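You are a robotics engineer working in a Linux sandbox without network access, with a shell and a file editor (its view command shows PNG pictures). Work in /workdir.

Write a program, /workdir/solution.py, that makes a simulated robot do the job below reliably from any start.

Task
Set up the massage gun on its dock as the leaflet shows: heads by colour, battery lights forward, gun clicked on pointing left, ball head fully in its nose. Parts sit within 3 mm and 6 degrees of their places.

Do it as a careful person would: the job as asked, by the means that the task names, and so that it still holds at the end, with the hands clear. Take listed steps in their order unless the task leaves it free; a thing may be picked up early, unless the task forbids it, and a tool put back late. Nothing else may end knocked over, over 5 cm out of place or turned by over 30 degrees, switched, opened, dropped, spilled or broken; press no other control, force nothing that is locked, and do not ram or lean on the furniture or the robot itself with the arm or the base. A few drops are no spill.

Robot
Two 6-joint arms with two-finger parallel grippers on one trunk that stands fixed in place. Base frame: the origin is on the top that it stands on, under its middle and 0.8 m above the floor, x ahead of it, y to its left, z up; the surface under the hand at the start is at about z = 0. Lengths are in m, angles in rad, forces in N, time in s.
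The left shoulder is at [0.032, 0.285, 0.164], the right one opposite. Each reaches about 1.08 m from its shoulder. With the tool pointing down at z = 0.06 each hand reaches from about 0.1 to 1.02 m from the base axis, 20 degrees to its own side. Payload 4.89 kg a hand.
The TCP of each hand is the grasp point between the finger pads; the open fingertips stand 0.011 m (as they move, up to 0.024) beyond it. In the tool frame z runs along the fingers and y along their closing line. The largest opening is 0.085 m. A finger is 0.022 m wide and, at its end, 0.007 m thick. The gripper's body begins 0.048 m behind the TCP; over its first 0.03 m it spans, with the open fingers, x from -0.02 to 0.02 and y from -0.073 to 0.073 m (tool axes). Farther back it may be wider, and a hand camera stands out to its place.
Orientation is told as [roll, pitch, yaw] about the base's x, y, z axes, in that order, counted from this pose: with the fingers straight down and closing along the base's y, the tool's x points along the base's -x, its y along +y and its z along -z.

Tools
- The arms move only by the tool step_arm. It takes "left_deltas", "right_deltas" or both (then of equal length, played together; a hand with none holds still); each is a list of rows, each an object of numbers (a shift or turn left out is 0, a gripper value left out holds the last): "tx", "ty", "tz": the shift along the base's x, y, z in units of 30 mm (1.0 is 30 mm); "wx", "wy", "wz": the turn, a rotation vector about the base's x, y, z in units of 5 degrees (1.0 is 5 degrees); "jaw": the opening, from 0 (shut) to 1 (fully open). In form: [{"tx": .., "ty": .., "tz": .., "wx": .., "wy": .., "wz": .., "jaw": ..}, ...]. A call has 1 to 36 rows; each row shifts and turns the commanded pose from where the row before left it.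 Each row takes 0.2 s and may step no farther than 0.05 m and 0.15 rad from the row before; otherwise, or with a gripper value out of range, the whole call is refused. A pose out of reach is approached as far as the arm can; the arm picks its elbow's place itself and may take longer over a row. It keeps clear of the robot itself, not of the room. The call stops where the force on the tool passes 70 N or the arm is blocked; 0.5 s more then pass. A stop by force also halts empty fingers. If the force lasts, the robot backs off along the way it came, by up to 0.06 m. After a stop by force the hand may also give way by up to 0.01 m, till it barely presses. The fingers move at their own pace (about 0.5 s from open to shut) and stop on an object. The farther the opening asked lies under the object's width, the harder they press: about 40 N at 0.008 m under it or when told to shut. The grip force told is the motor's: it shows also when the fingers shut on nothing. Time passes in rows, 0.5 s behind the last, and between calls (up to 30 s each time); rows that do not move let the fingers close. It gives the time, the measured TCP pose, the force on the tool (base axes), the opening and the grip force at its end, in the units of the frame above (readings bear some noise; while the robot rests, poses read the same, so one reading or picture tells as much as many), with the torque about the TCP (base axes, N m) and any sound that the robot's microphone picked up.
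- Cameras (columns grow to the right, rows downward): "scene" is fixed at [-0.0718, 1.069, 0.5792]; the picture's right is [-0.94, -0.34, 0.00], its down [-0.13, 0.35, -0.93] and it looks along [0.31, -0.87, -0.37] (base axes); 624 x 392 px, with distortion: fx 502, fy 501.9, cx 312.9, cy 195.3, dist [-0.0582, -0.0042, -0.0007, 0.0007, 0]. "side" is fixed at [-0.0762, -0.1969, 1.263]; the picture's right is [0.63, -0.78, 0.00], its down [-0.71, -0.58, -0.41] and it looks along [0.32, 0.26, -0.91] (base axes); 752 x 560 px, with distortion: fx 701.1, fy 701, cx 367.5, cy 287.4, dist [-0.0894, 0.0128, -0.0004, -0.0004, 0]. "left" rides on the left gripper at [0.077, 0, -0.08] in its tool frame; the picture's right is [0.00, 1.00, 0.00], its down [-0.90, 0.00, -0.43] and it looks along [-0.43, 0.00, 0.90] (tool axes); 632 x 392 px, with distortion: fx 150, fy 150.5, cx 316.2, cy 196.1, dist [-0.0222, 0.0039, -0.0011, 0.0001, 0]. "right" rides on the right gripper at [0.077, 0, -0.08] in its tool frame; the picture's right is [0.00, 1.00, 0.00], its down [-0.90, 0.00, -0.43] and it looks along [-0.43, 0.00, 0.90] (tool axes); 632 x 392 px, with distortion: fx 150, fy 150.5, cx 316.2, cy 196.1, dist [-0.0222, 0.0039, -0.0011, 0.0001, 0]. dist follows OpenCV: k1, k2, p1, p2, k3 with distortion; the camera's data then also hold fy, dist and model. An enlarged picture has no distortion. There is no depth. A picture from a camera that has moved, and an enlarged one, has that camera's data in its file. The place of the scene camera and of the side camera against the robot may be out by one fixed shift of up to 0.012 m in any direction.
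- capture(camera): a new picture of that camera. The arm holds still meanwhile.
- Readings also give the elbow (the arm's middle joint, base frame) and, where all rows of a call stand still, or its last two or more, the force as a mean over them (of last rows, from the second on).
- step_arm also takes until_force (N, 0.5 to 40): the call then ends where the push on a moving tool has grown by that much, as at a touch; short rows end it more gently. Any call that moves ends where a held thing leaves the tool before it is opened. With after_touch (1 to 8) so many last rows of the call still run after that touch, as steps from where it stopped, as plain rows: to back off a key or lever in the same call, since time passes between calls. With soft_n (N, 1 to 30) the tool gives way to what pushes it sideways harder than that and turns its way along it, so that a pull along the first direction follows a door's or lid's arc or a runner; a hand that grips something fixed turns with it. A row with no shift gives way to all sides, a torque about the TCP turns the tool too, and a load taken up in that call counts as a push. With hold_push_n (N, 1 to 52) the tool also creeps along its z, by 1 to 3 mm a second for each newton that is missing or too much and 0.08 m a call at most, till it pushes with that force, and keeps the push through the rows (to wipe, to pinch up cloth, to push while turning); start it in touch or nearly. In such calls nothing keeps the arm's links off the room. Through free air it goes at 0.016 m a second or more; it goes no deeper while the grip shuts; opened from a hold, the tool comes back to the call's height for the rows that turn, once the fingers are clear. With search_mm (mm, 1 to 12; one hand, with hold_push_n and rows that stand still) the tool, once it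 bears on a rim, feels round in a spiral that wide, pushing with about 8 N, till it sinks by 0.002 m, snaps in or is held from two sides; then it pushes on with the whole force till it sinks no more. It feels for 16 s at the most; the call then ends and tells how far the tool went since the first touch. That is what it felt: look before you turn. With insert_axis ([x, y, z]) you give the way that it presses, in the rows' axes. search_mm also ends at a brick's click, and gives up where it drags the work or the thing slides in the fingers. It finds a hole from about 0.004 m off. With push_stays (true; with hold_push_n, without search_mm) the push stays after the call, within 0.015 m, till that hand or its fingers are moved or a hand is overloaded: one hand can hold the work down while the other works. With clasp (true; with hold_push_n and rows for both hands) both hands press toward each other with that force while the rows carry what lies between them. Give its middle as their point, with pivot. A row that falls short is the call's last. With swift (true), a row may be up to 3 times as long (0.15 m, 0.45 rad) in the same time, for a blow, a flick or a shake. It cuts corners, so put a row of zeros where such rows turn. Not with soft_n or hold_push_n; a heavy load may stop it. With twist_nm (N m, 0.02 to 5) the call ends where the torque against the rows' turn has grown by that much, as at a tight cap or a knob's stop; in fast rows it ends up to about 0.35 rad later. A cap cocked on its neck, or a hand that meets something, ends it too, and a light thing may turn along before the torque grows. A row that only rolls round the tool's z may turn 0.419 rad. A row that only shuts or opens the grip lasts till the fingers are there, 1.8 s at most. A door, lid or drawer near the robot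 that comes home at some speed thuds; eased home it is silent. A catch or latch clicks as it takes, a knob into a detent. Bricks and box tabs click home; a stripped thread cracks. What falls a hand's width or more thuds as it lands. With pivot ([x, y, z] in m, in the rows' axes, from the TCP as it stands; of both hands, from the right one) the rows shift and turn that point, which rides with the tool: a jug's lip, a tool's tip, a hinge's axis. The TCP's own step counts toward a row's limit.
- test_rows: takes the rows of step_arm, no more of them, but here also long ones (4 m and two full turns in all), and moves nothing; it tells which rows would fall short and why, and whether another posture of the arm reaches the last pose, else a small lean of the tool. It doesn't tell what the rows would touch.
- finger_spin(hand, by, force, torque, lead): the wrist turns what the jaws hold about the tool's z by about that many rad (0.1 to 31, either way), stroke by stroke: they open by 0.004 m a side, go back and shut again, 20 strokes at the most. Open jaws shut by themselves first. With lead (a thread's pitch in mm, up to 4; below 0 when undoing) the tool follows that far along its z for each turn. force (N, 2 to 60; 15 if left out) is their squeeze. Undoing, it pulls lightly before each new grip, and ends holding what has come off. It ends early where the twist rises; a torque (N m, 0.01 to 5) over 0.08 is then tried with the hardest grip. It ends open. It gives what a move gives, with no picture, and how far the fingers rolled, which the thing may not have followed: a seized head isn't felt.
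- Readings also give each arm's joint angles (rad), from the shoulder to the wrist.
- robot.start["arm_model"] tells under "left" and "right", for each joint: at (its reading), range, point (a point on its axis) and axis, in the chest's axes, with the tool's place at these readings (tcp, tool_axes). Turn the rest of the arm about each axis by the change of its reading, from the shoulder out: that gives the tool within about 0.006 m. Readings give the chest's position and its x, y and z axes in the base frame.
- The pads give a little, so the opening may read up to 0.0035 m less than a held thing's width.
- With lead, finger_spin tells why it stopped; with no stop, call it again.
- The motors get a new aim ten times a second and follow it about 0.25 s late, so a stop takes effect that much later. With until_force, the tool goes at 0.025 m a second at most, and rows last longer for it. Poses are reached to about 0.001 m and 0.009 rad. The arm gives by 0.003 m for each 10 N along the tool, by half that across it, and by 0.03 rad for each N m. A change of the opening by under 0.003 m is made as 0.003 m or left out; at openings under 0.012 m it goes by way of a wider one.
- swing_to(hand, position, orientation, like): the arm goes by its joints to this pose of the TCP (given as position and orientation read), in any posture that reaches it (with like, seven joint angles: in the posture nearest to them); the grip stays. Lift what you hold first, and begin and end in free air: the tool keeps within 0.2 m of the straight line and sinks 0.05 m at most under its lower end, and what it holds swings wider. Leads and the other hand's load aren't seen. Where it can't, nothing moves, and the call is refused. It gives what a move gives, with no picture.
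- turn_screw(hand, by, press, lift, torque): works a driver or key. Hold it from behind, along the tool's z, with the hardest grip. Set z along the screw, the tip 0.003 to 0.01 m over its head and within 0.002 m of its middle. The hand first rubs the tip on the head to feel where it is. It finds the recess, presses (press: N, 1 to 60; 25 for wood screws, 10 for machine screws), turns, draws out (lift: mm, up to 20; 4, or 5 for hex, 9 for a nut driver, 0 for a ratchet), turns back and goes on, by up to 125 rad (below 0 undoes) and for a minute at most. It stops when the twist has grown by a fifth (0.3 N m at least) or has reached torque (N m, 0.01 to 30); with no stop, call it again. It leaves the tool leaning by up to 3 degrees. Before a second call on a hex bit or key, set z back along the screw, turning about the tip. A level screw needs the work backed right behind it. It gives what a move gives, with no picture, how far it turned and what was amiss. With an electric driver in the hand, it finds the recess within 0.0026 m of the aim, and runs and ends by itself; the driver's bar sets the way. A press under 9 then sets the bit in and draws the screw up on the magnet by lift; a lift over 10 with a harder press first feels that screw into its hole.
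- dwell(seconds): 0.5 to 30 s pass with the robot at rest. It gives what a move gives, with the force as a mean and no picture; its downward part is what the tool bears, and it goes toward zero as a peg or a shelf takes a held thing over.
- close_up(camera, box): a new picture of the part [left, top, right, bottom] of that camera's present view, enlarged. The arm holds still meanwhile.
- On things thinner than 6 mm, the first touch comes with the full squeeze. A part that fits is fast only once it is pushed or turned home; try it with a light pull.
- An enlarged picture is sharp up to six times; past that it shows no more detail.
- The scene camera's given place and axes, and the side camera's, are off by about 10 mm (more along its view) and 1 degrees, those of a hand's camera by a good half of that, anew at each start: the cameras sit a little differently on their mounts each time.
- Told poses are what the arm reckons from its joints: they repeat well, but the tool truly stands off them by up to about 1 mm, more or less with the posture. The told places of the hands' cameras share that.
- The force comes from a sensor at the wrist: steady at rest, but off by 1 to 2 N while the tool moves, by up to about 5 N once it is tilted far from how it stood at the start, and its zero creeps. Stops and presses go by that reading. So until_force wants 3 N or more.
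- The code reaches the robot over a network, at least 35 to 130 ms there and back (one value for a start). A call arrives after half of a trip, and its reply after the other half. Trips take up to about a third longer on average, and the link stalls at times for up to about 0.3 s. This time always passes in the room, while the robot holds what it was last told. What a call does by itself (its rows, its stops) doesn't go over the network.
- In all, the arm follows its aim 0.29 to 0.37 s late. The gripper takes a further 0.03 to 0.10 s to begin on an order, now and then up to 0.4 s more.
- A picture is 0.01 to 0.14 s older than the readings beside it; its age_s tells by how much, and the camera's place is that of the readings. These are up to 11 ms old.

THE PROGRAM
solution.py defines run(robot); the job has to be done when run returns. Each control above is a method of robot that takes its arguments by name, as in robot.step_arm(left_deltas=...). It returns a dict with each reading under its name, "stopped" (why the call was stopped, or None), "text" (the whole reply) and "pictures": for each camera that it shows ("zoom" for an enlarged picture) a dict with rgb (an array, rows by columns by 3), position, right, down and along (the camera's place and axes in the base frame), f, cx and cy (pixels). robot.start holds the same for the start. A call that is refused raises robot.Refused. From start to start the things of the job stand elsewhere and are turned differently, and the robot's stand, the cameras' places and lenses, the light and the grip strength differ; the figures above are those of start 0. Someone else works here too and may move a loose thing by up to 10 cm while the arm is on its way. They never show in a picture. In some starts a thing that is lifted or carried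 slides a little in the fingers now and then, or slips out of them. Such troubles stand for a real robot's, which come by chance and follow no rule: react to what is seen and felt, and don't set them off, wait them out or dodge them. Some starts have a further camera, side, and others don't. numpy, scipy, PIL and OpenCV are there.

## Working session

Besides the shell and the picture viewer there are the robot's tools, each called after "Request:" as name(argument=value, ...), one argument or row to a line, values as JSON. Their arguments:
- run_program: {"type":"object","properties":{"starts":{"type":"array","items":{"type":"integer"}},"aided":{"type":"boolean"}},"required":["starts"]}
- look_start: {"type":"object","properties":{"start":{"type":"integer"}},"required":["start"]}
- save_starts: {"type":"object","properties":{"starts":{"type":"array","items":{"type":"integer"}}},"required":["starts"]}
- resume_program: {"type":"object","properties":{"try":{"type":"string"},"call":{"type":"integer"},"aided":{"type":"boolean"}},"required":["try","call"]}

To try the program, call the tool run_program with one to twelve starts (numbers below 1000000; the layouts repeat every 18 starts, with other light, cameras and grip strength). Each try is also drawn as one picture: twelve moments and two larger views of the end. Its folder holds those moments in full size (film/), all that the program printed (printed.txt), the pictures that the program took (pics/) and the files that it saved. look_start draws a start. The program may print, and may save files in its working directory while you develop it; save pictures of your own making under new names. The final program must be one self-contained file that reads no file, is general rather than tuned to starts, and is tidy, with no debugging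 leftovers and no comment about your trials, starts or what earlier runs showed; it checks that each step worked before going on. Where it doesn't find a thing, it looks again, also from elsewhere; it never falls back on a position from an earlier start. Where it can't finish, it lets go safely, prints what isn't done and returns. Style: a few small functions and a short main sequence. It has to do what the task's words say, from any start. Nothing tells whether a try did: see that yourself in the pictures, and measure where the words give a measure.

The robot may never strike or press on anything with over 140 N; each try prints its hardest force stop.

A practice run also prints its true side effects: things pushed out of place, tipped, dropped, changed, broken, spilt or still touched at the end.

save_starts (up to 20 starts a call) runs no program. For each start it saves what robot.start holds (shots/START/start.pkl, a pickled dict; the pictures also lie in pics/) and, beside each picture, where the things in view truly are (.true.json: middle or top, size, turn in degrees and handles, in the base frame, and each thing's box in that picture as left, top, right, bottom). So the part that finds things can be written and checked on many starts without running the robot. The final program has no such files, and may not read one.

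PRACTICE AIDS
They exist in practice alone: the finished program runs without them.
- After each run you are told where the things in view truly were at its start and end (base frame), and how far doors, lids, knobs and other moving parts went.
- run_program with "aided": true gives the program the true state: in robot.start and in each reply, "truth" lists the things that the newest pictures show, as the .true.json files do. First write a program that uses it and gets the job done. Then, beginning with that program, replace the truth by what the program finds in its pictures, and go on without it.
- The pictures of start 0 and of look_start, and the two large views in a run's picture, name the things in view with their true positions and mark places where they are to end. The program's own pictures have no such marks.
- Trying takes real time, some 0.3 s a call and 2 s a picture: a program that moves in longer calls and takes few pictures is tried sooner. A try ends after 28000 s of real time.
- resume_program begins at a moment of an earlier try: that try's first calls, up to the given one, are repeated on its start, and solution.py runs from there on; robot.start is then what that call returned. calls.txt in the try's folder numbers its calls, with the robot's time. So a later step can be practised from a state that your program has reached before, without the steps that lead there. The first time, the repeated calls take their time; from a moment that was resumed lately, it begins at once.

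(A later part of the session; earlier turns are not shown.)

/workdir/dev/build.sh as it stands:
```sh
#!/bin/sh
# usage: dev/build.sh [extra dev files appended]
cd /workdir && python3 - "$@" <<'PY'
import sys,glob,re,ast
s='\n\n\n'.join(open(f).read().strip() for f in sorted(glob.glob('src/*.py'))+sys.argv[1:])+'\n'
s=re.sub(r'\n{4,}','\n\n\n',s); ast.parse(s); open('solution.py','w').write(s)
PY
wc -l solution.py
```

```bash
cd /workdir && awk '$2>470 && $2<830' runs/034_start469/calls.txt | awk '{printf "%s:%s%s ", $1,$2,substr($4,1,1)}' | fold -w 220; echo; ls runs/034_start469/pics | grep png | tr '\n' ' ' | fold -w 220; cat dev/grid.py; cat dev/resume.py; cat dev/spy.py
```

```text
207:473.4s 208:473.6c 209:473.9c 210:475.1s 211:478.1s 212:479.5s 213:480.6s 214:485.7s 215:485.8c 216:486.1c 217:487.4s 218:489.5s 219:490.7s 220:490.8c 221:491.1c 222:492.4s 223:493.6s 224:495.8s 225:496.9s 226:497.1c 
227:497.4c 228:498.7s 229:499.8s 230:501.1s 231:503.3s 232:504.4s 233:504.6c 234:504.9c 235:506.1s 236:508.4s 237:509.6s 238:510.7s 239:510.9c 240:511.1c 241:512.6s 242:513.8s 243:515.0s 244:517.1s 245:518.3s 246:518.4c 
247:518.7c 248:519.9s 249:522.1s 250:523.3s 251:523.4c 252:523.7c 253:525.0s 254:526.2s 255:527.4s 256:529.6s 257:530.8s 258:530.9c 259:531.2c 260:532.5s 261:533.6s 262:534.8s 263:536.8s 264:538.0s 265:538.1c 266:538.4c 
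267:539.7s 268:540.9s 269:542.0s 270:544.3s 271:545.5s 272:545.6c 273:546.0c 274:547.2s 275:548.4s 276:549.6s 277:551.8s 278:553.0s 279:558.0s 280:558.1c 281:559.5s 282:560.6s 283:561.8s 284:564.4s 285:565.6s 286:565.7c 
287:567.1s 288:569.5s 289:570.7s 290:570.9c 291:572.2s 292:573.4s 293:574.6s 294:577.0s 295:578.2s 296:578.3c 297:579.7s 298:581.0s 299:582.2s 300:584.7s 301:585.9s 302:586.0c 303:587.3s 304:588.5s 305:589.7s 306:592.2s 
307:593.4s 308:593.5c 309:594.9s 310:597.3s 311:598.5s 312:598.6c 313:600.0s 314:602.6s 315:603.8s 316:603.9c 317:605.3s 318:606.5s 319:609.0s 320:610.1s 321:610.3c 322:611.6s 323:612.8s 324:614.0s 325:616.4s 326:617.6s 
327:617.7c 328:619.1s 329:620.3s 330:621.5s 331:623.9s 332:625.1s 333:627.0s 334:628.4s 335:629.8s 336:632.6s 337:632.7c 338:635.9s 339:636.0c 340:638.4s 341:638.5c 342:644.2s 343:644.3c 344:654.4s 345:659.1s 346:659.2c 
347:659.4c 348:660.6s 349:661.8s 350:664.8s 351:666.2s 352:667.4s 353:674.3s 354:674.4c 355:675.8s 356:676.9s 357:683.2s 358:684.5s 359:685.9s 360:693.3s 361:697.8s 362:697.9c 363:702.4s 364:702.5c 365:709.0s 366:709.1c 
367:712.4s 368:712.5c 369:722.7s 370:724.1s 371:732.3s 372:732.4c 373:732.6c 374:733.8s 375:736.8s 376:738.2s 377:739.5s 378:747.5s 379:748.7s 380:748.8c 381:749.1c 382:750.4s 383:751.6s 384:756.3s 385:757.4s 386:757.5c 
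387:757.8c 388:759.1s 389:760.3s 390:762.3s 391:763.4s 392:763.6c 393:763.8c 394:765.1s 395:766.3s 396:767.4s 397:769.5s 398:770.6s 399:770.8c 400:771.0c 401:772.3s 402:773.5s 403:774.7s 404:776.8s 405:778.0s 406:778.1c 
407:778.4c 408:779.7s 409:782.5s 410:783.7s 411:783.8c 412:784.1c 413:785.4s 414:786.6s 415:787.7s 416:793.4s 417:794.8s 418:796.1s 419:803.2s 420:811.7s 421:811.9c 422:820.5s 423:820.7c 424:823.0s 425:828.2s 
000_left.png 000_right.png 000_scene.png 000_side.png 005_zoom.png 008_zoom.png 010_zoom.png 014_zoom.png 018_zoom.png 019_zoom.png 024_zoom.png 025_zoom.png 028_zoom.png 029_zoom.png 031_zoom.png 032_zoom.png 037_zoom.p
ng 040_zoom.png 042_zoom.png 046_zoom.png 047_zoom.png 052_zoom.png 053_zoom.png 057_zoom.png 058_zoom.png 060_zoom.png 061_zoom.png 065_zoom.png 066_zoom.png 074_zoom.png 075_zoom.png 085_zoom.png 088_zoom.png 092_zoom.
png 093_zoom.png 101_zoom.png 102_zoom.png 108_zoom.png 109_zoom.png 119_zoom.png 121_zoom.png 126_zoom.png 127_zoom.png 133_zoom.png 134_zoom.png 144_zoom.png 146_zoom.png 151_zoom.png 152_zoom.png 160_zoom.png 161_zoom
.png 169_zoom.png 172_zoom.png 175_zoom.png 176_zoom.png 185_zoom.png 186_zoom.png 193_zoom.png 196_zoom.png 199_zoom.png 200_zoom.png 207_zoom.png 208_zoom.png 214_zoom.png 216_zoom.png 221_zoom.png 222_zoom.png 230_zoo
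m.png 231_zoom.png 238_zoom.png 240_zoom.png 243_zoom.png 244_zoom.png 251_zoom.png 252_zoom.png 256_zoom.png 257_zoom.png 262_zoom.png 263_zoom.png 269_zoom.png 270_zoom.png 276_zoom.png 277_zoom.png 283_zoom.png 284_zo
om.png 288_zoom.png 289_zoom.png 295_zoom.png 296_zoom.png 303_zoom.png 304_zoom.png 310_zoom.png 311_zoom.png 318_zoom.png 325_zoom.png 329_zoom.png 335_zoom.png 341_zoom.png 348_zoom.png 352_zoom.png 356_zoom.png 361_z
oom.png 367_zoom.png 378_zoom.png 380_zoom.png 382_zoom.png 384_zoom.png 388_zoom.png 389_zoom.png 396_zoom.png 405_zoom.png 407_zoom.png 409_zoom.png 411_zoom.png 415_zoom.png 416_zoom.png 424_zoom.png 425_zoom.png 430_
zoom.png 431_zoom.png 436_zoom.png 437_zoom.png 443_zoom.png 444_zoom.png 451_zoom.png 452_zoom.png 456_zoom.png 457_zoom.png 466_zoom.png 469_zoom.png 480_zoom.png 482_zoom.png 485_zoom.png 486_zoom.png 493_zoom.png 494
_zoom.png 495_zoom.png 503_zoom.png 505_zoom.png 507_zoom.png 509_zoom.png 511_zoom.png import sys,cv2
sys.path.insert(0,'/workdir/dev')
from montage import grid
out=sys.argv[1];cols=int(sys.argv[2]);sc=float(sys.argv[3])
ims=[]
for f in sys.argv[4:]:
    im=cv2.imread(f)
    if sc!=1: im=cv2.resize(im,None,fx=sc,fy=sc,interpolation=cv2.INTER_AREA if sc<1 else cv2.INTER_CUBIC)
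    cv2.putText(im,f.split('/')[-1][:-4],(3,14),0,0.45,(0,255,255),1)
    ims.append(im)
cv2.imwrite(out,grid(ims,cols))
# usage: python3 dev/resume.py RUN CALL [extra]  -> builds solution.py that starts from the logged state
import sys,pickle,glob,subprocess,numpy as np
st=pickle.load(open(glob.glob('/workdir/runs/%s*/state_%s.pkl'%(sys.argv[1],sys.argv[2]))[0],'rb'))
def plain(x): return {k:plain(v) for k,v in x.items()} if isinstance(x,dict) else [plain(v) for v in x] if isinstance(x,list) else x.tolist() if isinstance(x,np.ndarray) else x
open('/tmp/resume_state.py','w').write('\nRESUME=%r\n'%plain(st))
subprocess.run(['/workdir/dev/build.sh','dev/spy.py','/tmp/resume_state.py']+sys.argv[3:])


# ======== development wrapper
import pickle,time,traceback
_run=run
_N={t:('battery pack' if t is BATTERY else 'massage gun' if t is GUN else t.name.replace(' head',' massage head')) for t in PARTS}; _N[DOCK]='charging dock'
_S=dict(calls=0,truth={},bench=None,t0=time.time(),views=[],clock=0); _log=open('log.txt','w',buffering=1)
def log(*a): print('[%d %.0fs]'%(_S['calls'],time.time()-_S['t0']),*a,file=_log)
def r1(v): return np.round(v,1).tolist()
def err(th,place):
    tr=_S['truth'].get(_N.get(th))
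    if not tr: return ''
    dy=(heading(place)+(-90 if th is DOCK else 0)-tr['yaw']+180/th.fold)%(360/th.fold)-180/th.fold
    return 'err %s tilt %.1f/%d%s'%(r1((th.centre(place)-tr['centre'])*1000),angle(place[:3,2],UP),tr['tilt'],'' if th.fold==ROUND else ' dyaw %.1f'%dy)
class Spy:
    def __init__(s,robot): s.r=robot; s.start=robot.start; s.Refused=robot.Refused
    def step_arm(s,**k):
        r=s.r.step_arm(**k); _S['calls']+=1; h='left' if 'left_deltas' in k else 'right'
        if r['stopped'] and 'changed by as mu' not in r['stopped'] or r.get('heard'): log('   reply',h,str(r['stopped'])[:70],r.get('heard'),'F',r[h+'_contact_force'],'at',r[h+'_position'],'w',r[h+'_width'])
        return r
    def close_up(s,**k):
        r=s.r.close_up(**k); _S['calls']+=1
        for t in r.get('truth',[]): _S['truth'][t['name']]=t
        return r
def wrap(owner,name,after=None,before=None):
    f=globals()[name] if owner is None else getattr(owner,name)
    def g(*a,**k):
        if before: before(*a,**k)
        try: r=f(*a,**k)
        except Trouble as e:
            if not getattr(e,'told',0): log('!! TROUBLE in',name,':',e); e.told=1
            raise
        if after: after(r,*a,**k)
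        return r
    if owner is None: globals()[name]=g
    else: setattr(owner,name,g)
def state(b): return dict(places={t.name:p for t,p in b.places.items()},seated=[t.name for t in b.seated],clicked=b.clicked,hand=b.hand.name,cams=[dict(h.camera.__dict__) for h in b.hands],traces={t.name:p for t,p in b.traces.items()})
def keep(b): pickle.dump(state(b),open('state_%d.pkl'%_S['calls'],'wb'))
def _snap(v,h,c,r):
    v.no=_S['calls']
    pickle.dump(dict(hand=h.name,png=cv2.imencode('.png',_S['pic']['rgb'])[1],pic={k:x for k,x in _S['pic'].items() if k!='rgb'},tool=h.pose,width=h.read('width'),target=c,cam=dict(h.camera.__dict__),truth=dict(_S['truth']),state=state(_S['bench'])),open('view_%d.pkl'%v.no,'wb'))
wrap(View,'__init__',lambda r,v,p,*a:_S.update(pic=p))
wrap(Hand,'snap',_snap)
wrap(Bench,'__init__',lambda r,b,robot:_S.update(bench=b))
wrap(Fit,'__init__',lambda r,f,*a,**k:_S.update(fit=f,fits=(_S.get('fits',[])+[f])[-2:]))
wrap(Bench,'confirm',lambda r,b,th,views,*a,**k:log('  confirm',th.name,r,[v.no for v in views],'share %.2f vis %d'%(_S['fit'].share,_S['fit'].visible),err(th,_S['fit'].place)))
wrap(Bench,'review',lambda r,b,parts,views:r and log('  REVIEW: gone',[t.name for t in PARTS if t not in b.places],[v.no for v in views]))
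wrap(Bench,'search',before=lambda b,w:log('search',w.name))
wrap(None,'find',lambda f,th,views,*a:log('  find',th.name,len(views),f and 'merit %.2f %s at %s'%(f.merit,err(th,f.place),th.centre(f.place).round(3).tolist())))
wrap(None,'calibrate',lambda r,c,*a:log('calibrate',r1(c.error[:3]*1000),np.degrees(c.error[3:]).round(2).tolist(),'bend',np.degrees(c.bend[3:5]).round(2).tolist(),r is not None and err(DOCK,r)))
def _mv(b,p,m):
    A,B=m.start@m.grasp,m.goal@m.grasp; keep(b)
    log('== MOVE',p.name,m.hand.name,'cost %.1f w %.0f lean %.0f/%.0f'%(m.cost,m.width*1000,angle(A[:3,2],-UP),angle(B[:3,2],-UP)),'from',p.centre(m.start).round(3).tolist(),'to',p.centre(m.goal).round(3).tolist(),'cam',r1(B[:3,0]))
wrap(None,'transfer',before=_mv)
wrap(None,'pick',lambda r,b,p,m:log('  picked w',m.hand.read('width'),'grip',m.hand.read('gripper_force')))
def _g(g,b,p,m,old):
    d=inverse(m.grasp)@g; e=inverse(g)@m.grasp; o=(inverse(g)@np.r_[0,0,0,1]-inverse(m.grasp)@np.r_[0,0,0,1])[:3]
    log('  gauge [%d]'%_S['calls'],'shares',[round(float(f.share),2) for f in _S['fits']],'vis %d'%_S['fit'].visible,'tip shift',r1(o*1000),'rot',r1(np.degrees(Rotation.from_matrix(e[:3,:3]).as_rotvec())),err(p,m.hand.pose@inverse(g)))
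wrap(None,'gauge',_g)
wrap(Hand,'feel',lambda r,h,t,f,*a:log('  feel short %.1f'%(r*1000),'off',r1((h.pose[:3,3]-t[:3,3])*1000),'F',h.read('contact_force')))
def _ins(r,b,part):
    for p in [part]:
        if p in b.places and p in PARTS:
            d=inverse(b.seat(p))@b.places[p]; tr=_S['truth'].get(_N[p],{})
            log('  inspected',p.name,'seated' if p in b.seated else 'NOT SEATED',r1((p.centre(b.places[p])-p.centre(b.seat(p)))*1000),'tilt %.1f yaw %.1f'%(angle(d[:3,2],UP),(heading(d)+180/p.fold)%(360/p.fold)-180/p.fold),'| true',tr.get('centre'),tr.get('yaw'),tr.get('tilt'),r1((inverse(b.places[GUN]@inverse(GUN.seat)@BALL.seat)@b.places[p])[:3,3]*1000) if p is BALL else '')
    keep(b)
wrap(None,'inspect',_ins)
wrap(None,'press_gun',lambda r,b:log('  pressed, clicked',b.clicked),lambda b:(keep(b),log('== PRESS')))
for _n in ('put','close_in','push','aim','advance','survey','find_board','way_round','set_down'): wrap(None,_n)
def run(robot):
    if globals().get('RESUME'):
        def find_board(b):
            st=RESUME; T={t.name:t for t in PARTS+[DOCK,BOARD]}
            b.places={T[k]:np.array(v) for k,v in st['places'].items()}; b.seated={T[k] for k in st['seated']}; b.clicked=st['clicked']; b.hand=b.hands[st['hand']=='right']
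            b.traces={T[k]:np.array(v) for k,v in st['traces'].items()}
            for h,c in zip(b.hands,st['cams']): h.camera.error=np.array(c['error']); h.camera.bend=np.array(c.get('bend',[0.]*6)); h.camera.gains=np.float32(c['gains'])
        globals().update(find_board=find_board,survey=lambda b,h:[])
    try: _run(Spy(robot))
    except Exception: log(traceback.format_exc()); raise
    log('TRUE',{n[:4]:(t['centre'],t['yaw'],t['tilt']) for n,t in _S['truth'].items() if n in _N.values()}); log('END')
```

```bash
cd /workdir/runs/034_start469/pics && python3 /workdir/dev/grid.py /tmp/g.png 3 0.72 230_zoom.png 238_zoom.png 243_zoom.png 244_zoom.png 251_zoom.png 262_zoom.png 310_zoom.png 318_zoom.png 325_zoom.png 367_zoom.png 378_zoom.png 380_zoom.png && python3 -c "
import cv2;print(cv2.imread('/tmp/g.png').shape)"
```

```text
(1120, 1365, 3)
```

View /tmp/g.png

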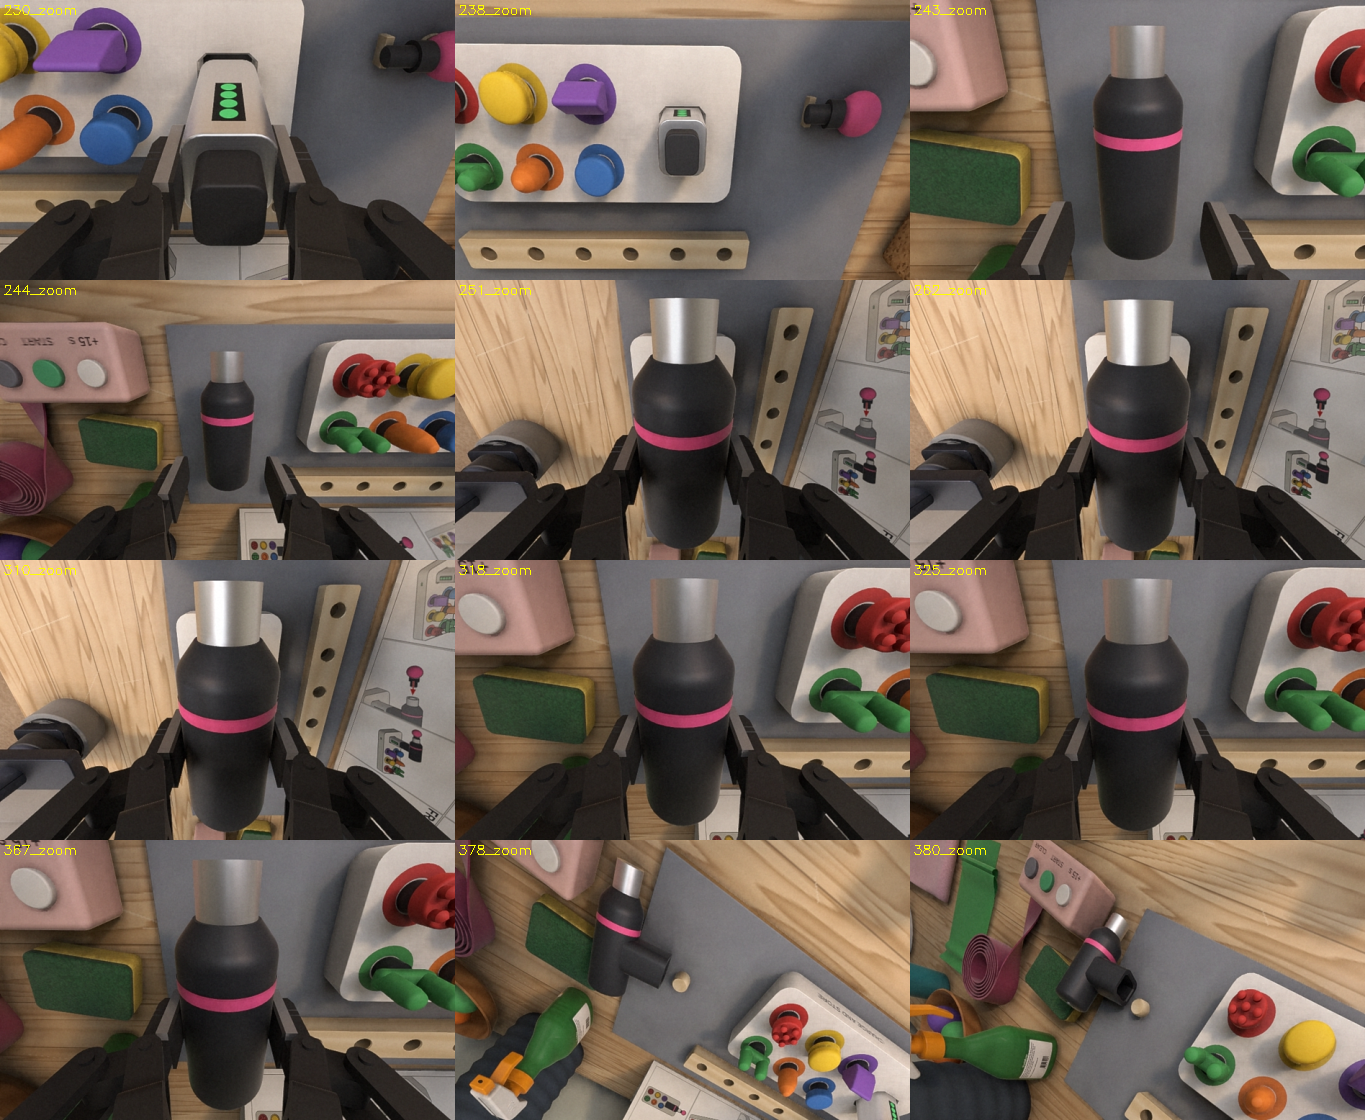

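```bash
cd /workdir && dev/build.sh dev/spy.py && cat src/c_see.py
```

```text
1476 solution.py

# ---------------------------------------------------------------- seeing

PAINTS = {'red': (358, 12, 0.45), 'orange': (23, 10, 0.6), 'yellow': (47, 10, 0.5), 'green': (130, 35, 0.3),
          'blue': (212, 18, 0.38), 'purple': (268, 25, 0.27), 'pink': (335, 13, 0.35), 'wood': (32, 16, 0.22)}


def likeness(rgb, colour):
    """From 0 to 1, how well pixels match a colour."""
    hsv = cv2.cvtColor(rgb.reshape(-1, 1, 3), cv2.COLOR_RGB2HSV).reshape(rgb.shape)
    hue, saturation, value = np.moveaxis(hsv, -1, 0)
    if colour == 'black':
        return ramp(value, 0.45, 0.3) * ramp(saturation * value, 0.1, 0.05)
    if colour not in PAINTS:
        return ramp(saturation, 0.6, 0.4) * ramp(value, 0.12, 0.25)
    centre, spread, least = PAINTS[colour]
    off = np.abs((hue - centre + 180) % 360 - 180)
    return ramp(off, spread + 3, spread - 3) * ramp(saturation, least - 0.08, least + 0.08) * ramp(value, 0.08, 0.16)


def warmth(rgb):
    return (rgb[..., 0] - rgb[..., 2]) / (rgb[..., 0] + rgb[..., 2] + 0.05)


def border(colour, inside, outside):
    """From 0 to 1, how well pairs of pixels could lie on either side of the outline of something of that colour."""
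    like = likeness(inside, 'red' if colour == 'spike' else colour)
    if colour == 'black':
        return np.maximum(like, 0.2) * ramp(outside.max(-1) / (inside.max(-1) + 1e-3), 1.0, 1.25)
    if colour == 'grey':
        return ramp(warmth(outside) - warmth(inside), 0.06, 0.16) * ramp(warmth(inside), 0.15, 0.05)
    return like * (1 - likeness(outside, colour)) if colour in PAINTS else like


class Camera:
    """What has been learnt of a hand camera: its mounting error, the bend of the wrist that bears it, its colour cast."""

    def __init__(self):
        self.error, self.bend = np.zeros((2, 6))
        self.gains = np.ones(3, np.float32)


class View:
    """An enlarged picture of a target, with the spheres of the fingers that stand in it."""

    def __init__(self, picture, camera, wrist, target, fingers):
        axes = Rotation.from_matrix(np.c_[picture['right'], picture['down'], picture['along']]).as_matrix()
        self.told, self.camera, self.wrist = pose(picture['position'], axes), camera, wrist
        self.target, self.fingers = target, fingers
        self.focal, self.centre = picture['f'], np.array([picture['cx'], picture['cy']])
        self.raw = cv2.GaussianBlur(picture['rgb'].astype(np.float32) / 255, (0, 0), 0.7)
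        self.size = np.array(self.raw.shape[1::-1])

    @property
    def pose(self):
        return about(self.wrist, self.camera.bend) @ self.told @ nudge(self.camera.error)

    def project(self, points):
        place = self.pose
        local = (points - place[:3, 3]) @ place[:3, :3]
        return local[..., :2] * (self.focal / np.maximum(local[..., 2:], 1e-3)) + self.centre

    def pixels_per_mm(self, point):
        return self.focal * MM / max((inverse(self.pose) @ np.r_[point, 1])[2], 0.03)

    def shows(self, pixels, margin=1):
        return np.all((pixels >= margin) & (pixels <= self.size - 1 - margin), -1)

    def sees(self, points):
        """Whether points lie in the picture and not behind the fingers."""
        eye = self.pose[:3, 3]
        rays, centres = unit(points - eye), self.fingers[:, :3] - eye
        along = np.clip(rays @ centres.T, 0, length(points - eye)[..., None])
        misses = np.sum(centres ** 2, -1) - 2 * along * (rays @ centres.T) + along ** 2
        return self.shows(self.project(points), 4) & np.all(misses > (self.fingers[:, 3] + MM) ** 2, -1)

    def colours(self, pixels):
        pixels = pixels.astype(np.float32)
        return cv2.remap(self.raw, pixels, None, cv2.INTER_LINEAR, borderMode=cv2.BORDER_REPLICATE) * self.camera.gains


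def outline(corners, poses, view, count, sides):
    """Evenly spread points of a solid's outline at each pose: own coordinates, pixels, normals, spacing."""
    turn = np.linspace(0, 2 * np.pi, sides, endpoint=False)
    pixels = view.project(carry(poses, corners)).astype(np.float32)
    first = (np.float32([np.cos(turn), np.sin(turn)]).T @ pixels.swapaxes(1, 2)).argmax(-1)
    second, row = np.roll(first, -1, 1), np.arange(len(poses))[:, None]
    sides = pixels[row, second] - pixels[row, first]
    ends = np.cumsum(length(sides), 1)
    along = (np.arange(count) + 0.5) / count * ends[:, -1:]
    side = (along[..., None] > ends[:, None, :-1]).sum(-1)
    share = ((ends[row, side] - along) / np.maximum(length(sides[row, side]), 1e-6))[..., None]
    points = corners[first[row, side]] * share + corners[second[row, side]] * (1 - share)
    return points, view.project(carry(poses, points)), unit(sides[row, side])[..., ::-1] * [1, -1], ends[:, -1] / count


def edges_near(view, colour, pixels, normals, reach):
    """Along each normal, the offset in pixels of the likeliest edge of the colour, and its strength."""
    offsets = np.arange(-reach - 3, reach + 4)
    rgb = view.colours(pixels[:, None] + normals[:, None] * offsets[:, None])
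    level = np.sqrt(rgb + 0.01)
    slope = length(level[:, 4:-2] - level[:, 2:-4])
    gate = border(colour, rgb[:, :-6], rgb[:, 6:])
    peaks = slope >= ndimage.maximum_filter1d(slope, 3, axis=1)
    peaks[:, [0, -1]] = False
    strength = peaks * gate * slope ** 2 / (slope ** 2 + 0.035 ** 2)
    best = np.clip((strength * np.exp(-0.7 * (offsets[3:-3] / reach) ** 2)).argmax(1), 1, 2 * reach - 1)
    row = np.arange(len(best))
    before, at, after = (slope[row, best + k] for k in (-1, 0, 1))
    return best - reach + np.clip(0.5 * (after - before) / (2 * at - before - after + 1e-9), -1, 1), strength[row, best]


class Match:
    """The visible outline of a thing in one view, paired with the edges found near it."""

    def __init__(self, solids, place, view, others, reach_mm):
        self.view, eye, rows = view, view.pose[:3, 3], []
        self.scale = view.pixels_per_mm(place[:3, 3])
        reach = int(reach_mm * self.scale) + 3
        covers = [(solid, place) for solid in solids] + list(others)
        for solid in solids:
            count = int(np.clip(1600 * length(solid.high - solid.low), 16, 160))
            points, pixels, normals, spacing = (a[0] for a in outline(solid.corners, place[None], view, count, 72))
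            seen = view.sees(carry(place, points)) & ~hidden(eye, carry(place, points), [c for c in covers if c[0] is not solid])
            for twin in (s for s in solids if s is not solid and s.colour == solid.colour):
                seen &= ~twin.hides(*carry(inverse(place), eye[None]), beyond(eye, place, points))
            if seen.any():
                offset, strength = edges_near(view, solid.colour, pixels[seen], normals[seen], reach)
                goal = np.sum(pixels[seen] * normals[seen], -1) + offset
                rows.append(np.c_[points[seen], normals[seen], goal, strength, np.full(len(goal), spacing / self.scale)])
        rows = np.vstack(rows + [np.zeros((0, 8))])
        self.points, self.normals, (self.goal, self.strength, self.span) = rows[:, :3], rows[:, 3:5], rows[:, 5:].T

    def misfit(self, place):
        """How far in mm each outline point lies from its edge."""
        return (np.sum(self.view.project(carry(place, self.points)) * self.normals, -1) - self.goal) / self.scale

    def matched(self, place):
        """How many mm of the outline lie on an edge."""
        return np.sum(self.span * ramp(self.strength, 0.1, 0.4) * (abs(self.misfit(place)) < 0.6 + 0.6 / self.scale))


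def beyond(eye, place, points):
    """The points, in own coordinates, moved farther along their lines of sight."""
    return 2 * points - carry(inverse(place), eye[None])


def hidden(eye, points, covers):
    out = np.zeros(len(points), bool)
    for solid, place in covers:
        local = carry(inverse(place), np.vstack([eye, points]))
        rays = unit(local[1:] - local[0])
        near = length(np.cross(rays, solid.middle - local[0])) < length(solid.high - solid.middle)
        if near.any():
            out[near] |= solid.hides(local[0], local[1:][near])
    return out


def settle(residuals, weights, start, spread, softness):
    """Robust least squares on residuals in mm, with a prior of the given spread around zero."""
    state = np.array(start, float)
    for _ in range(3):
        now = residuals(state)
        slopes = np.array([residuals(state + step) - now for step in 1e-5 * np.eye(len(state))]).T / 1e-5
        trust = slopes.T * weights / (1 + (now / softness) ** 2) ** 2
        state -= np.linalg.solve(trust @ slopes + np.diag(spread ** -2.0), trust @ now + state / spread ** 2)
    return state


def weights(matches):
    return np.concatenate([match.strength * match.span * min(match.scale, 2.5) for match in matches]) / 4


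class Fit:
    """A thing's pose, moved from a guess till its outline lies on edges; spread tells how freely, in the frame's axes."""

    def __init__(self, thing, guess, views, others, spread, frame=None, reaches=(4, 2, 1)):
        if not views:
            raise Trouble(f'no camera could be brought to see the {thing.name}')
        frame = pose(thing.centre(guess)) if frame is None else frame
        state = np.zeros(6)
        for reach in reaches:
            matches = [Match(thing.solids, about(frame, state) @ guess, view, others, reach) for view in views]
            state = settle(lambda s: np.concatenate([m.misfit(about(frame, s) @ guess) for m in matches]),
                           weights(matches), state, spread, 0.3 + 0.6 * reach)
        self.place = about(frame, state) @ guess
        self.visible = sum(match.span.sum() for match in matches)
        self.matched = sum(match.matched(self.place) for match in matches)
        self.share, self.merit = self.matched / (self.visible + 1e-9), self.matched / (self.visible + 100)


def play(shift, turn):
    """A spread of so many mm and degrees."""
    return np.r_[np.ones(3) * shift * MM, np.ones(3) * np.radians(turn)]
```

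Request:
run_program(
  starts=[469],
  aided=true,
)

```text
start 469: the program ran to its end; ended at 629 s after 286 calls; force stops 0; side effects: none; picture: runs/035_start469/film.png
truly, at the start (base frame, m): flat massage head middle [0.395, 0.022, 0.037], turned -90.0 degrees; bullet massage head middle [0.432, 0.209, 0.043], turned -46.0 degrees; fork massage head middle [0.427, -0.118, 0.043], turned 75.0 degrees; wedge massage head middle [0.43, 0.134, 0.042], turned 117.0 degrees; cushion massage head middle [0.395, -0.033, 0.041], turned -90.0 degrees; spiked massage head middle [0.395, 0.077, 0.041], turned -90.0 degrees; battery pack middle [0.362, 0.258, 0.059], turned 59.0 degrees; ball massage head middle [0.25, 0.281, 0.029], turned -90.0 degrees; massage gun middle [0.278, -0.182, 0.053], turned 0.0 degrees; mat spray trigger middle [0.41, -0.319, 0.18], turned to -0.0 degrees (shut 0.0, open 20.0); foam roller middle [0.58, -0.36, 0.165], turned 0.0 degrees; mat spray middle [0.44, -0.315, 0.112], turned 8.0 degrees; massage gun leaflet middle [0.568, 0.05, 0.133], turned -90.0 degrees; yoga block middle [0.572, 0.488, 0.038], turned 84.0 degrees; sponge middle [0.325, -0.325, 0.016]; add key middle [0.231, -0.305, 0.059], slid to -0.0 (shut 0.0, open 0.002)
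truly, at the end (base frame, m): flat massage head middle [0.294, 0.062, 0.049], turned -91.0 degrees; bullet massage head middle [0.294, 0.005, 0.059], turned -2.0 degrees; fork massage head middle [0.293, -0.052, 0.059], turned 90.0 degrees; wedge massage head middle [0.236, 0.062, 0.058], turned 90.0 degrees; cushion massage head middle [0.236, 0.005, 0.053], turned -72.0 degrees; spiked massage head middle [0.236, -0.052, 0.053], turned -89.0 degrees; battery pack middle [0.265, 0.138, 0.065], turned -90.0 degrees; ball massage head middle [0.265, 0.229, 0.159], turned 156.0 degrees; massage gun middle [0.265, 0.15, 0.141], turned -90.0 degrees; foam roller middle [0.58, -0.36, 0.165], turned 0.0 degrees; massage ball middle [0.532, -0.572, 0.038], turned 0.0 degrees; mat spray trigger middle [0.41, -0.319, 0.18], turned to -0.0 degrees (shut 0.0, open 20.0); folded tops board middle [0.446, 0.56, 0.795], turned -90.0 degrees; massage ball middle [0.532, -0.508, 0.038], turned 0.0 degrees; massage ball middle [0.587, -0.54, 0.038], turned 0.0 degrees; folded black t-shirt middle [0.449, 0.564, 0.809], turned -1.0 degrees
truly, parts that move: mat spray trigger turns from 0 (shut) to 20 (open) degrees: -0 at the start, -0 to -0 on the way, -0 at the end; add key slides from 0 (shut) to 2 (open) mm: -0 at the start, -0 to -0 on the way, -0 at the end; start key slides from 0 (shut) to 2 (open) mm: -0 at the start, -0 to -0 on the way, -0 at the end; middle bench drawer slides from 0 (shut) to 360 (open) mm: 0 at the start, 0 to 0 on the way, 0 at the end; clear key slides from 0 (shut) to 2 (open) mm: -0 at the start, -0 to -0 on the way, -0 at the end
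The massage gun is set up.
```

```bash
cd /workdir && grep -n -A22 "MOVE gun" runs/035_start469/log.txt | cut -c1-220 | head -60; grep calibrate runs/035_start469/log.txt; cat runs/034_start469/pics/251_zoom.json; ls runs/035_start469 | tr '\n' ' ' | cut -c1-1800
```

```text
82:[197 530s] == MOVE gun right cost 1.1 w 48 lean 0/0 from [0.277, -0.182, 0.053] to [0.265, 0.151, 0.141] cam [0.0, 1.0, -0.0]
83-[200 535s]   confirm gun True [200] share 0.94 vis 607 err [-0.9, 1.2, 0.1] tilt 0.0/0 dyaw -0.1
84-[203 539s]   feel short 0.6 off [0.3, -0.4, 0.2] F [-0.6, 0.3, 0.4]
85-[205 543s]   picked w 0.0476 grip 37.4
86-[207 550s]   gauge [207] shares [0.8, 0.8] vis 719 tip shift [1.9, 0.2, 1.4] rot [-0.0, 0.5, 0.1] err [1.2, 0.9, -0.2] tilt 0.5/4 dyaw -0.1
87-[208 551s]   confirm dock True [208] share 1.00 vis 136 err [-0.4, 0.4, 0.2] tilt 0.2/0 dyaw -0.1
88-[210 557s]   feel short 21.9 off [0.8, -0.1, 21.9] F [0.3, 0.3, -3.0]
89-[212 560s]   gauge [212] shares [0.79, 0.8] vis 719 tip shift [2.1, 0.5, 1.3] rot [-0.0, 0.5, 0.2] err [1.1, 0.9, -0.0] tilt 0.5/4 dyaw 0.2
90-[213 560s]   confirm dock True [213] share 1.00 vis 141 err [-0.4, 0.5, 0.3] tilt 0.2/0 dyaw -0.1
91-[215 567s]   feel short 21.0 off [1.4, 0.0, 20.9] F [0.3, 0.4, -1.4]
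92-[217 569s]   gauge [217] shares [0.8, 0.8] vis 719 tip shift [2.0, 0.7, 1.3] rot [-0.1, 0.5, 0.2] err [2.1, 1.6, -0.0] tilt 0.4/5 dyaw -0.2
93-[218 570s]   confirm dock True [218] share 1.00 vis 141 err [-0.3, 0.3, 0.3] tilt 0.2/0 dyaw -0.1
94-[222 578s]   feel short 23.2 off [0.3, 0.3, 23.2] F [-0.5, 0.6, -2.1]
95-[224 581s]   gauge [224] shares [0.81, 0.8] vis 719 tip shift [2.1, 0.6, 1.6] rot [-0.1, 0.5, 0.1] err [1.3, 1.3, -0.1] tilt 0.4/4 dyaw 0.2
96-[225 582s]   confirm dock True [225] share 1.00 vis 150 err [-0.4, 0.4, 0.3] tilt 0.2/0 dyaw -0.1
97-[227 587s]   feel short 23.1 off [0.6, 0.6, 23.1] F [-0.9, 0.2, -2.0]
98-[229 590s]   gauge [229] shares [0.79, 0.79] vis 719 tip shift [1.7, 0.6, 1.5] rot [-0.2, 0.4, 0.2] err [1.5, 1.4, 0.6] tilt 0.3/4 dyaw -0.3
99-[230 591s]   confirm dock True [230] share 1.00 vis 136 err [-0.3, 0.1, 0.3] tilt 0.2/0 dyaw -0.1
100-[234 607s]   feel short 7.7 off [1.1, 0.5, 7.6] F [0.0, 0.6, -2.0]
101-[241 630s]   confirm dock True [239, 241] share 0.98 vis 1198 err [-0.3, -0.6, -0.1] tilt 0.2/0 dyaw -0.0
102-[241 630s]   confirm gun True [239, 241] share 0.96 vis 1213 err [-0.4, 0.6, -0.2] tilt 0.2/0 dyaw -0.0
103-[241 630s]   inspected gun seated [0.7, 0.4, 1.1] tilt 0.0 yaw -0.0 | true [0.266, 0.15, 0.142] -90.0 0 
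104-[241 630s] == PRESS
[24 60s] calibrate [3.5, -4.5, 2.3] [-0.3, -0.34, 0.03] bend [-0.0, -0.01] err [-0.2, -0.2, 0.1] tilt 0.0/0 dyaw -0.0
[46 113s] calibrate [0.1, 3.2, 3.2] [0.34, 0.28, -0.07] bend [0.05, -0.04] err [-0.4, 0.5, 0.0] tilt 0.0/0 dyaw -0.1
{"position": [0.265, 0.2166, 0.2766], "right": [1.0, -0.0015, -0.0016], "down": [-0.0006, -0.9039, 0.4277], "along": [-0.0021, -0.4277, -0.9039], "f": 269.5, "cx": 317.4, "cy": 166.9, "age_s": 0.096}calls.txt film film.png log.txt pics printed.txt solution.py state_110.pkl state_131.pkl state_153.pkl state_174.pkl state_197.pkl state_241.pkl state_254.pkl state_279.pkl state_46.pkl state_68.pkl state_90.pkl view_10.pkl view_101.pkl view_102.pkl view_108.pkl view_110.pkl view_113.pkl view_114.pkl view_122.pkl view_123.pkl view_129.pkl view_13.pkl view_131.pkl view_134.pkl view_135.pkl view_14.pkl view_143.pkl view_144.pkl view_151.pkl view_153.pkl view_156.pkl view_157.pkl view_165.pkl view_166.pkl view_17.pkl view_172.pkl view_174.pkl view_178.pkl view_179.pkl view_18.pkl view_186.pkl view_187.pkl view_195.pkl view_197.pkl view_20.pkl view_200.pkl view_201.pkl view_207.pkl view_208.pkl view_21.pkl view_212.pkl view_213.pkl view_217.pkl view_218.pkl view_224.pkl view_225.pkl view_229.pkl view_23.pkl view_230.pkl view_239.pkl view_24.pkl view_241.pkl view_252.pkl view_254.pkl view_257.pkl view_258.pkl view_266.pkl view_267.pkl view_268.pkl view_27.pkl view_277.pkl view_279.pkl view_281.pkl view_283.pkl view_285.pkl view_29.pkl view_31.pkl view_34.pkl view_35.pkl view_38.pkl view_39.pkl view_4.pkl view_42.pkl view_43.pkl view_45.pkl view_46.pkl view_49.pkl view_50.pkl view_58.pkl view_59.pkl view_6.pkl view_66.pkl view_68.pkl view_71.pkl view_72.pkl view_8.pkl view_80.pkl view_81.pkl view_88.pkl view_90.pkl view_93.pkl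 view_94.pkl 
```

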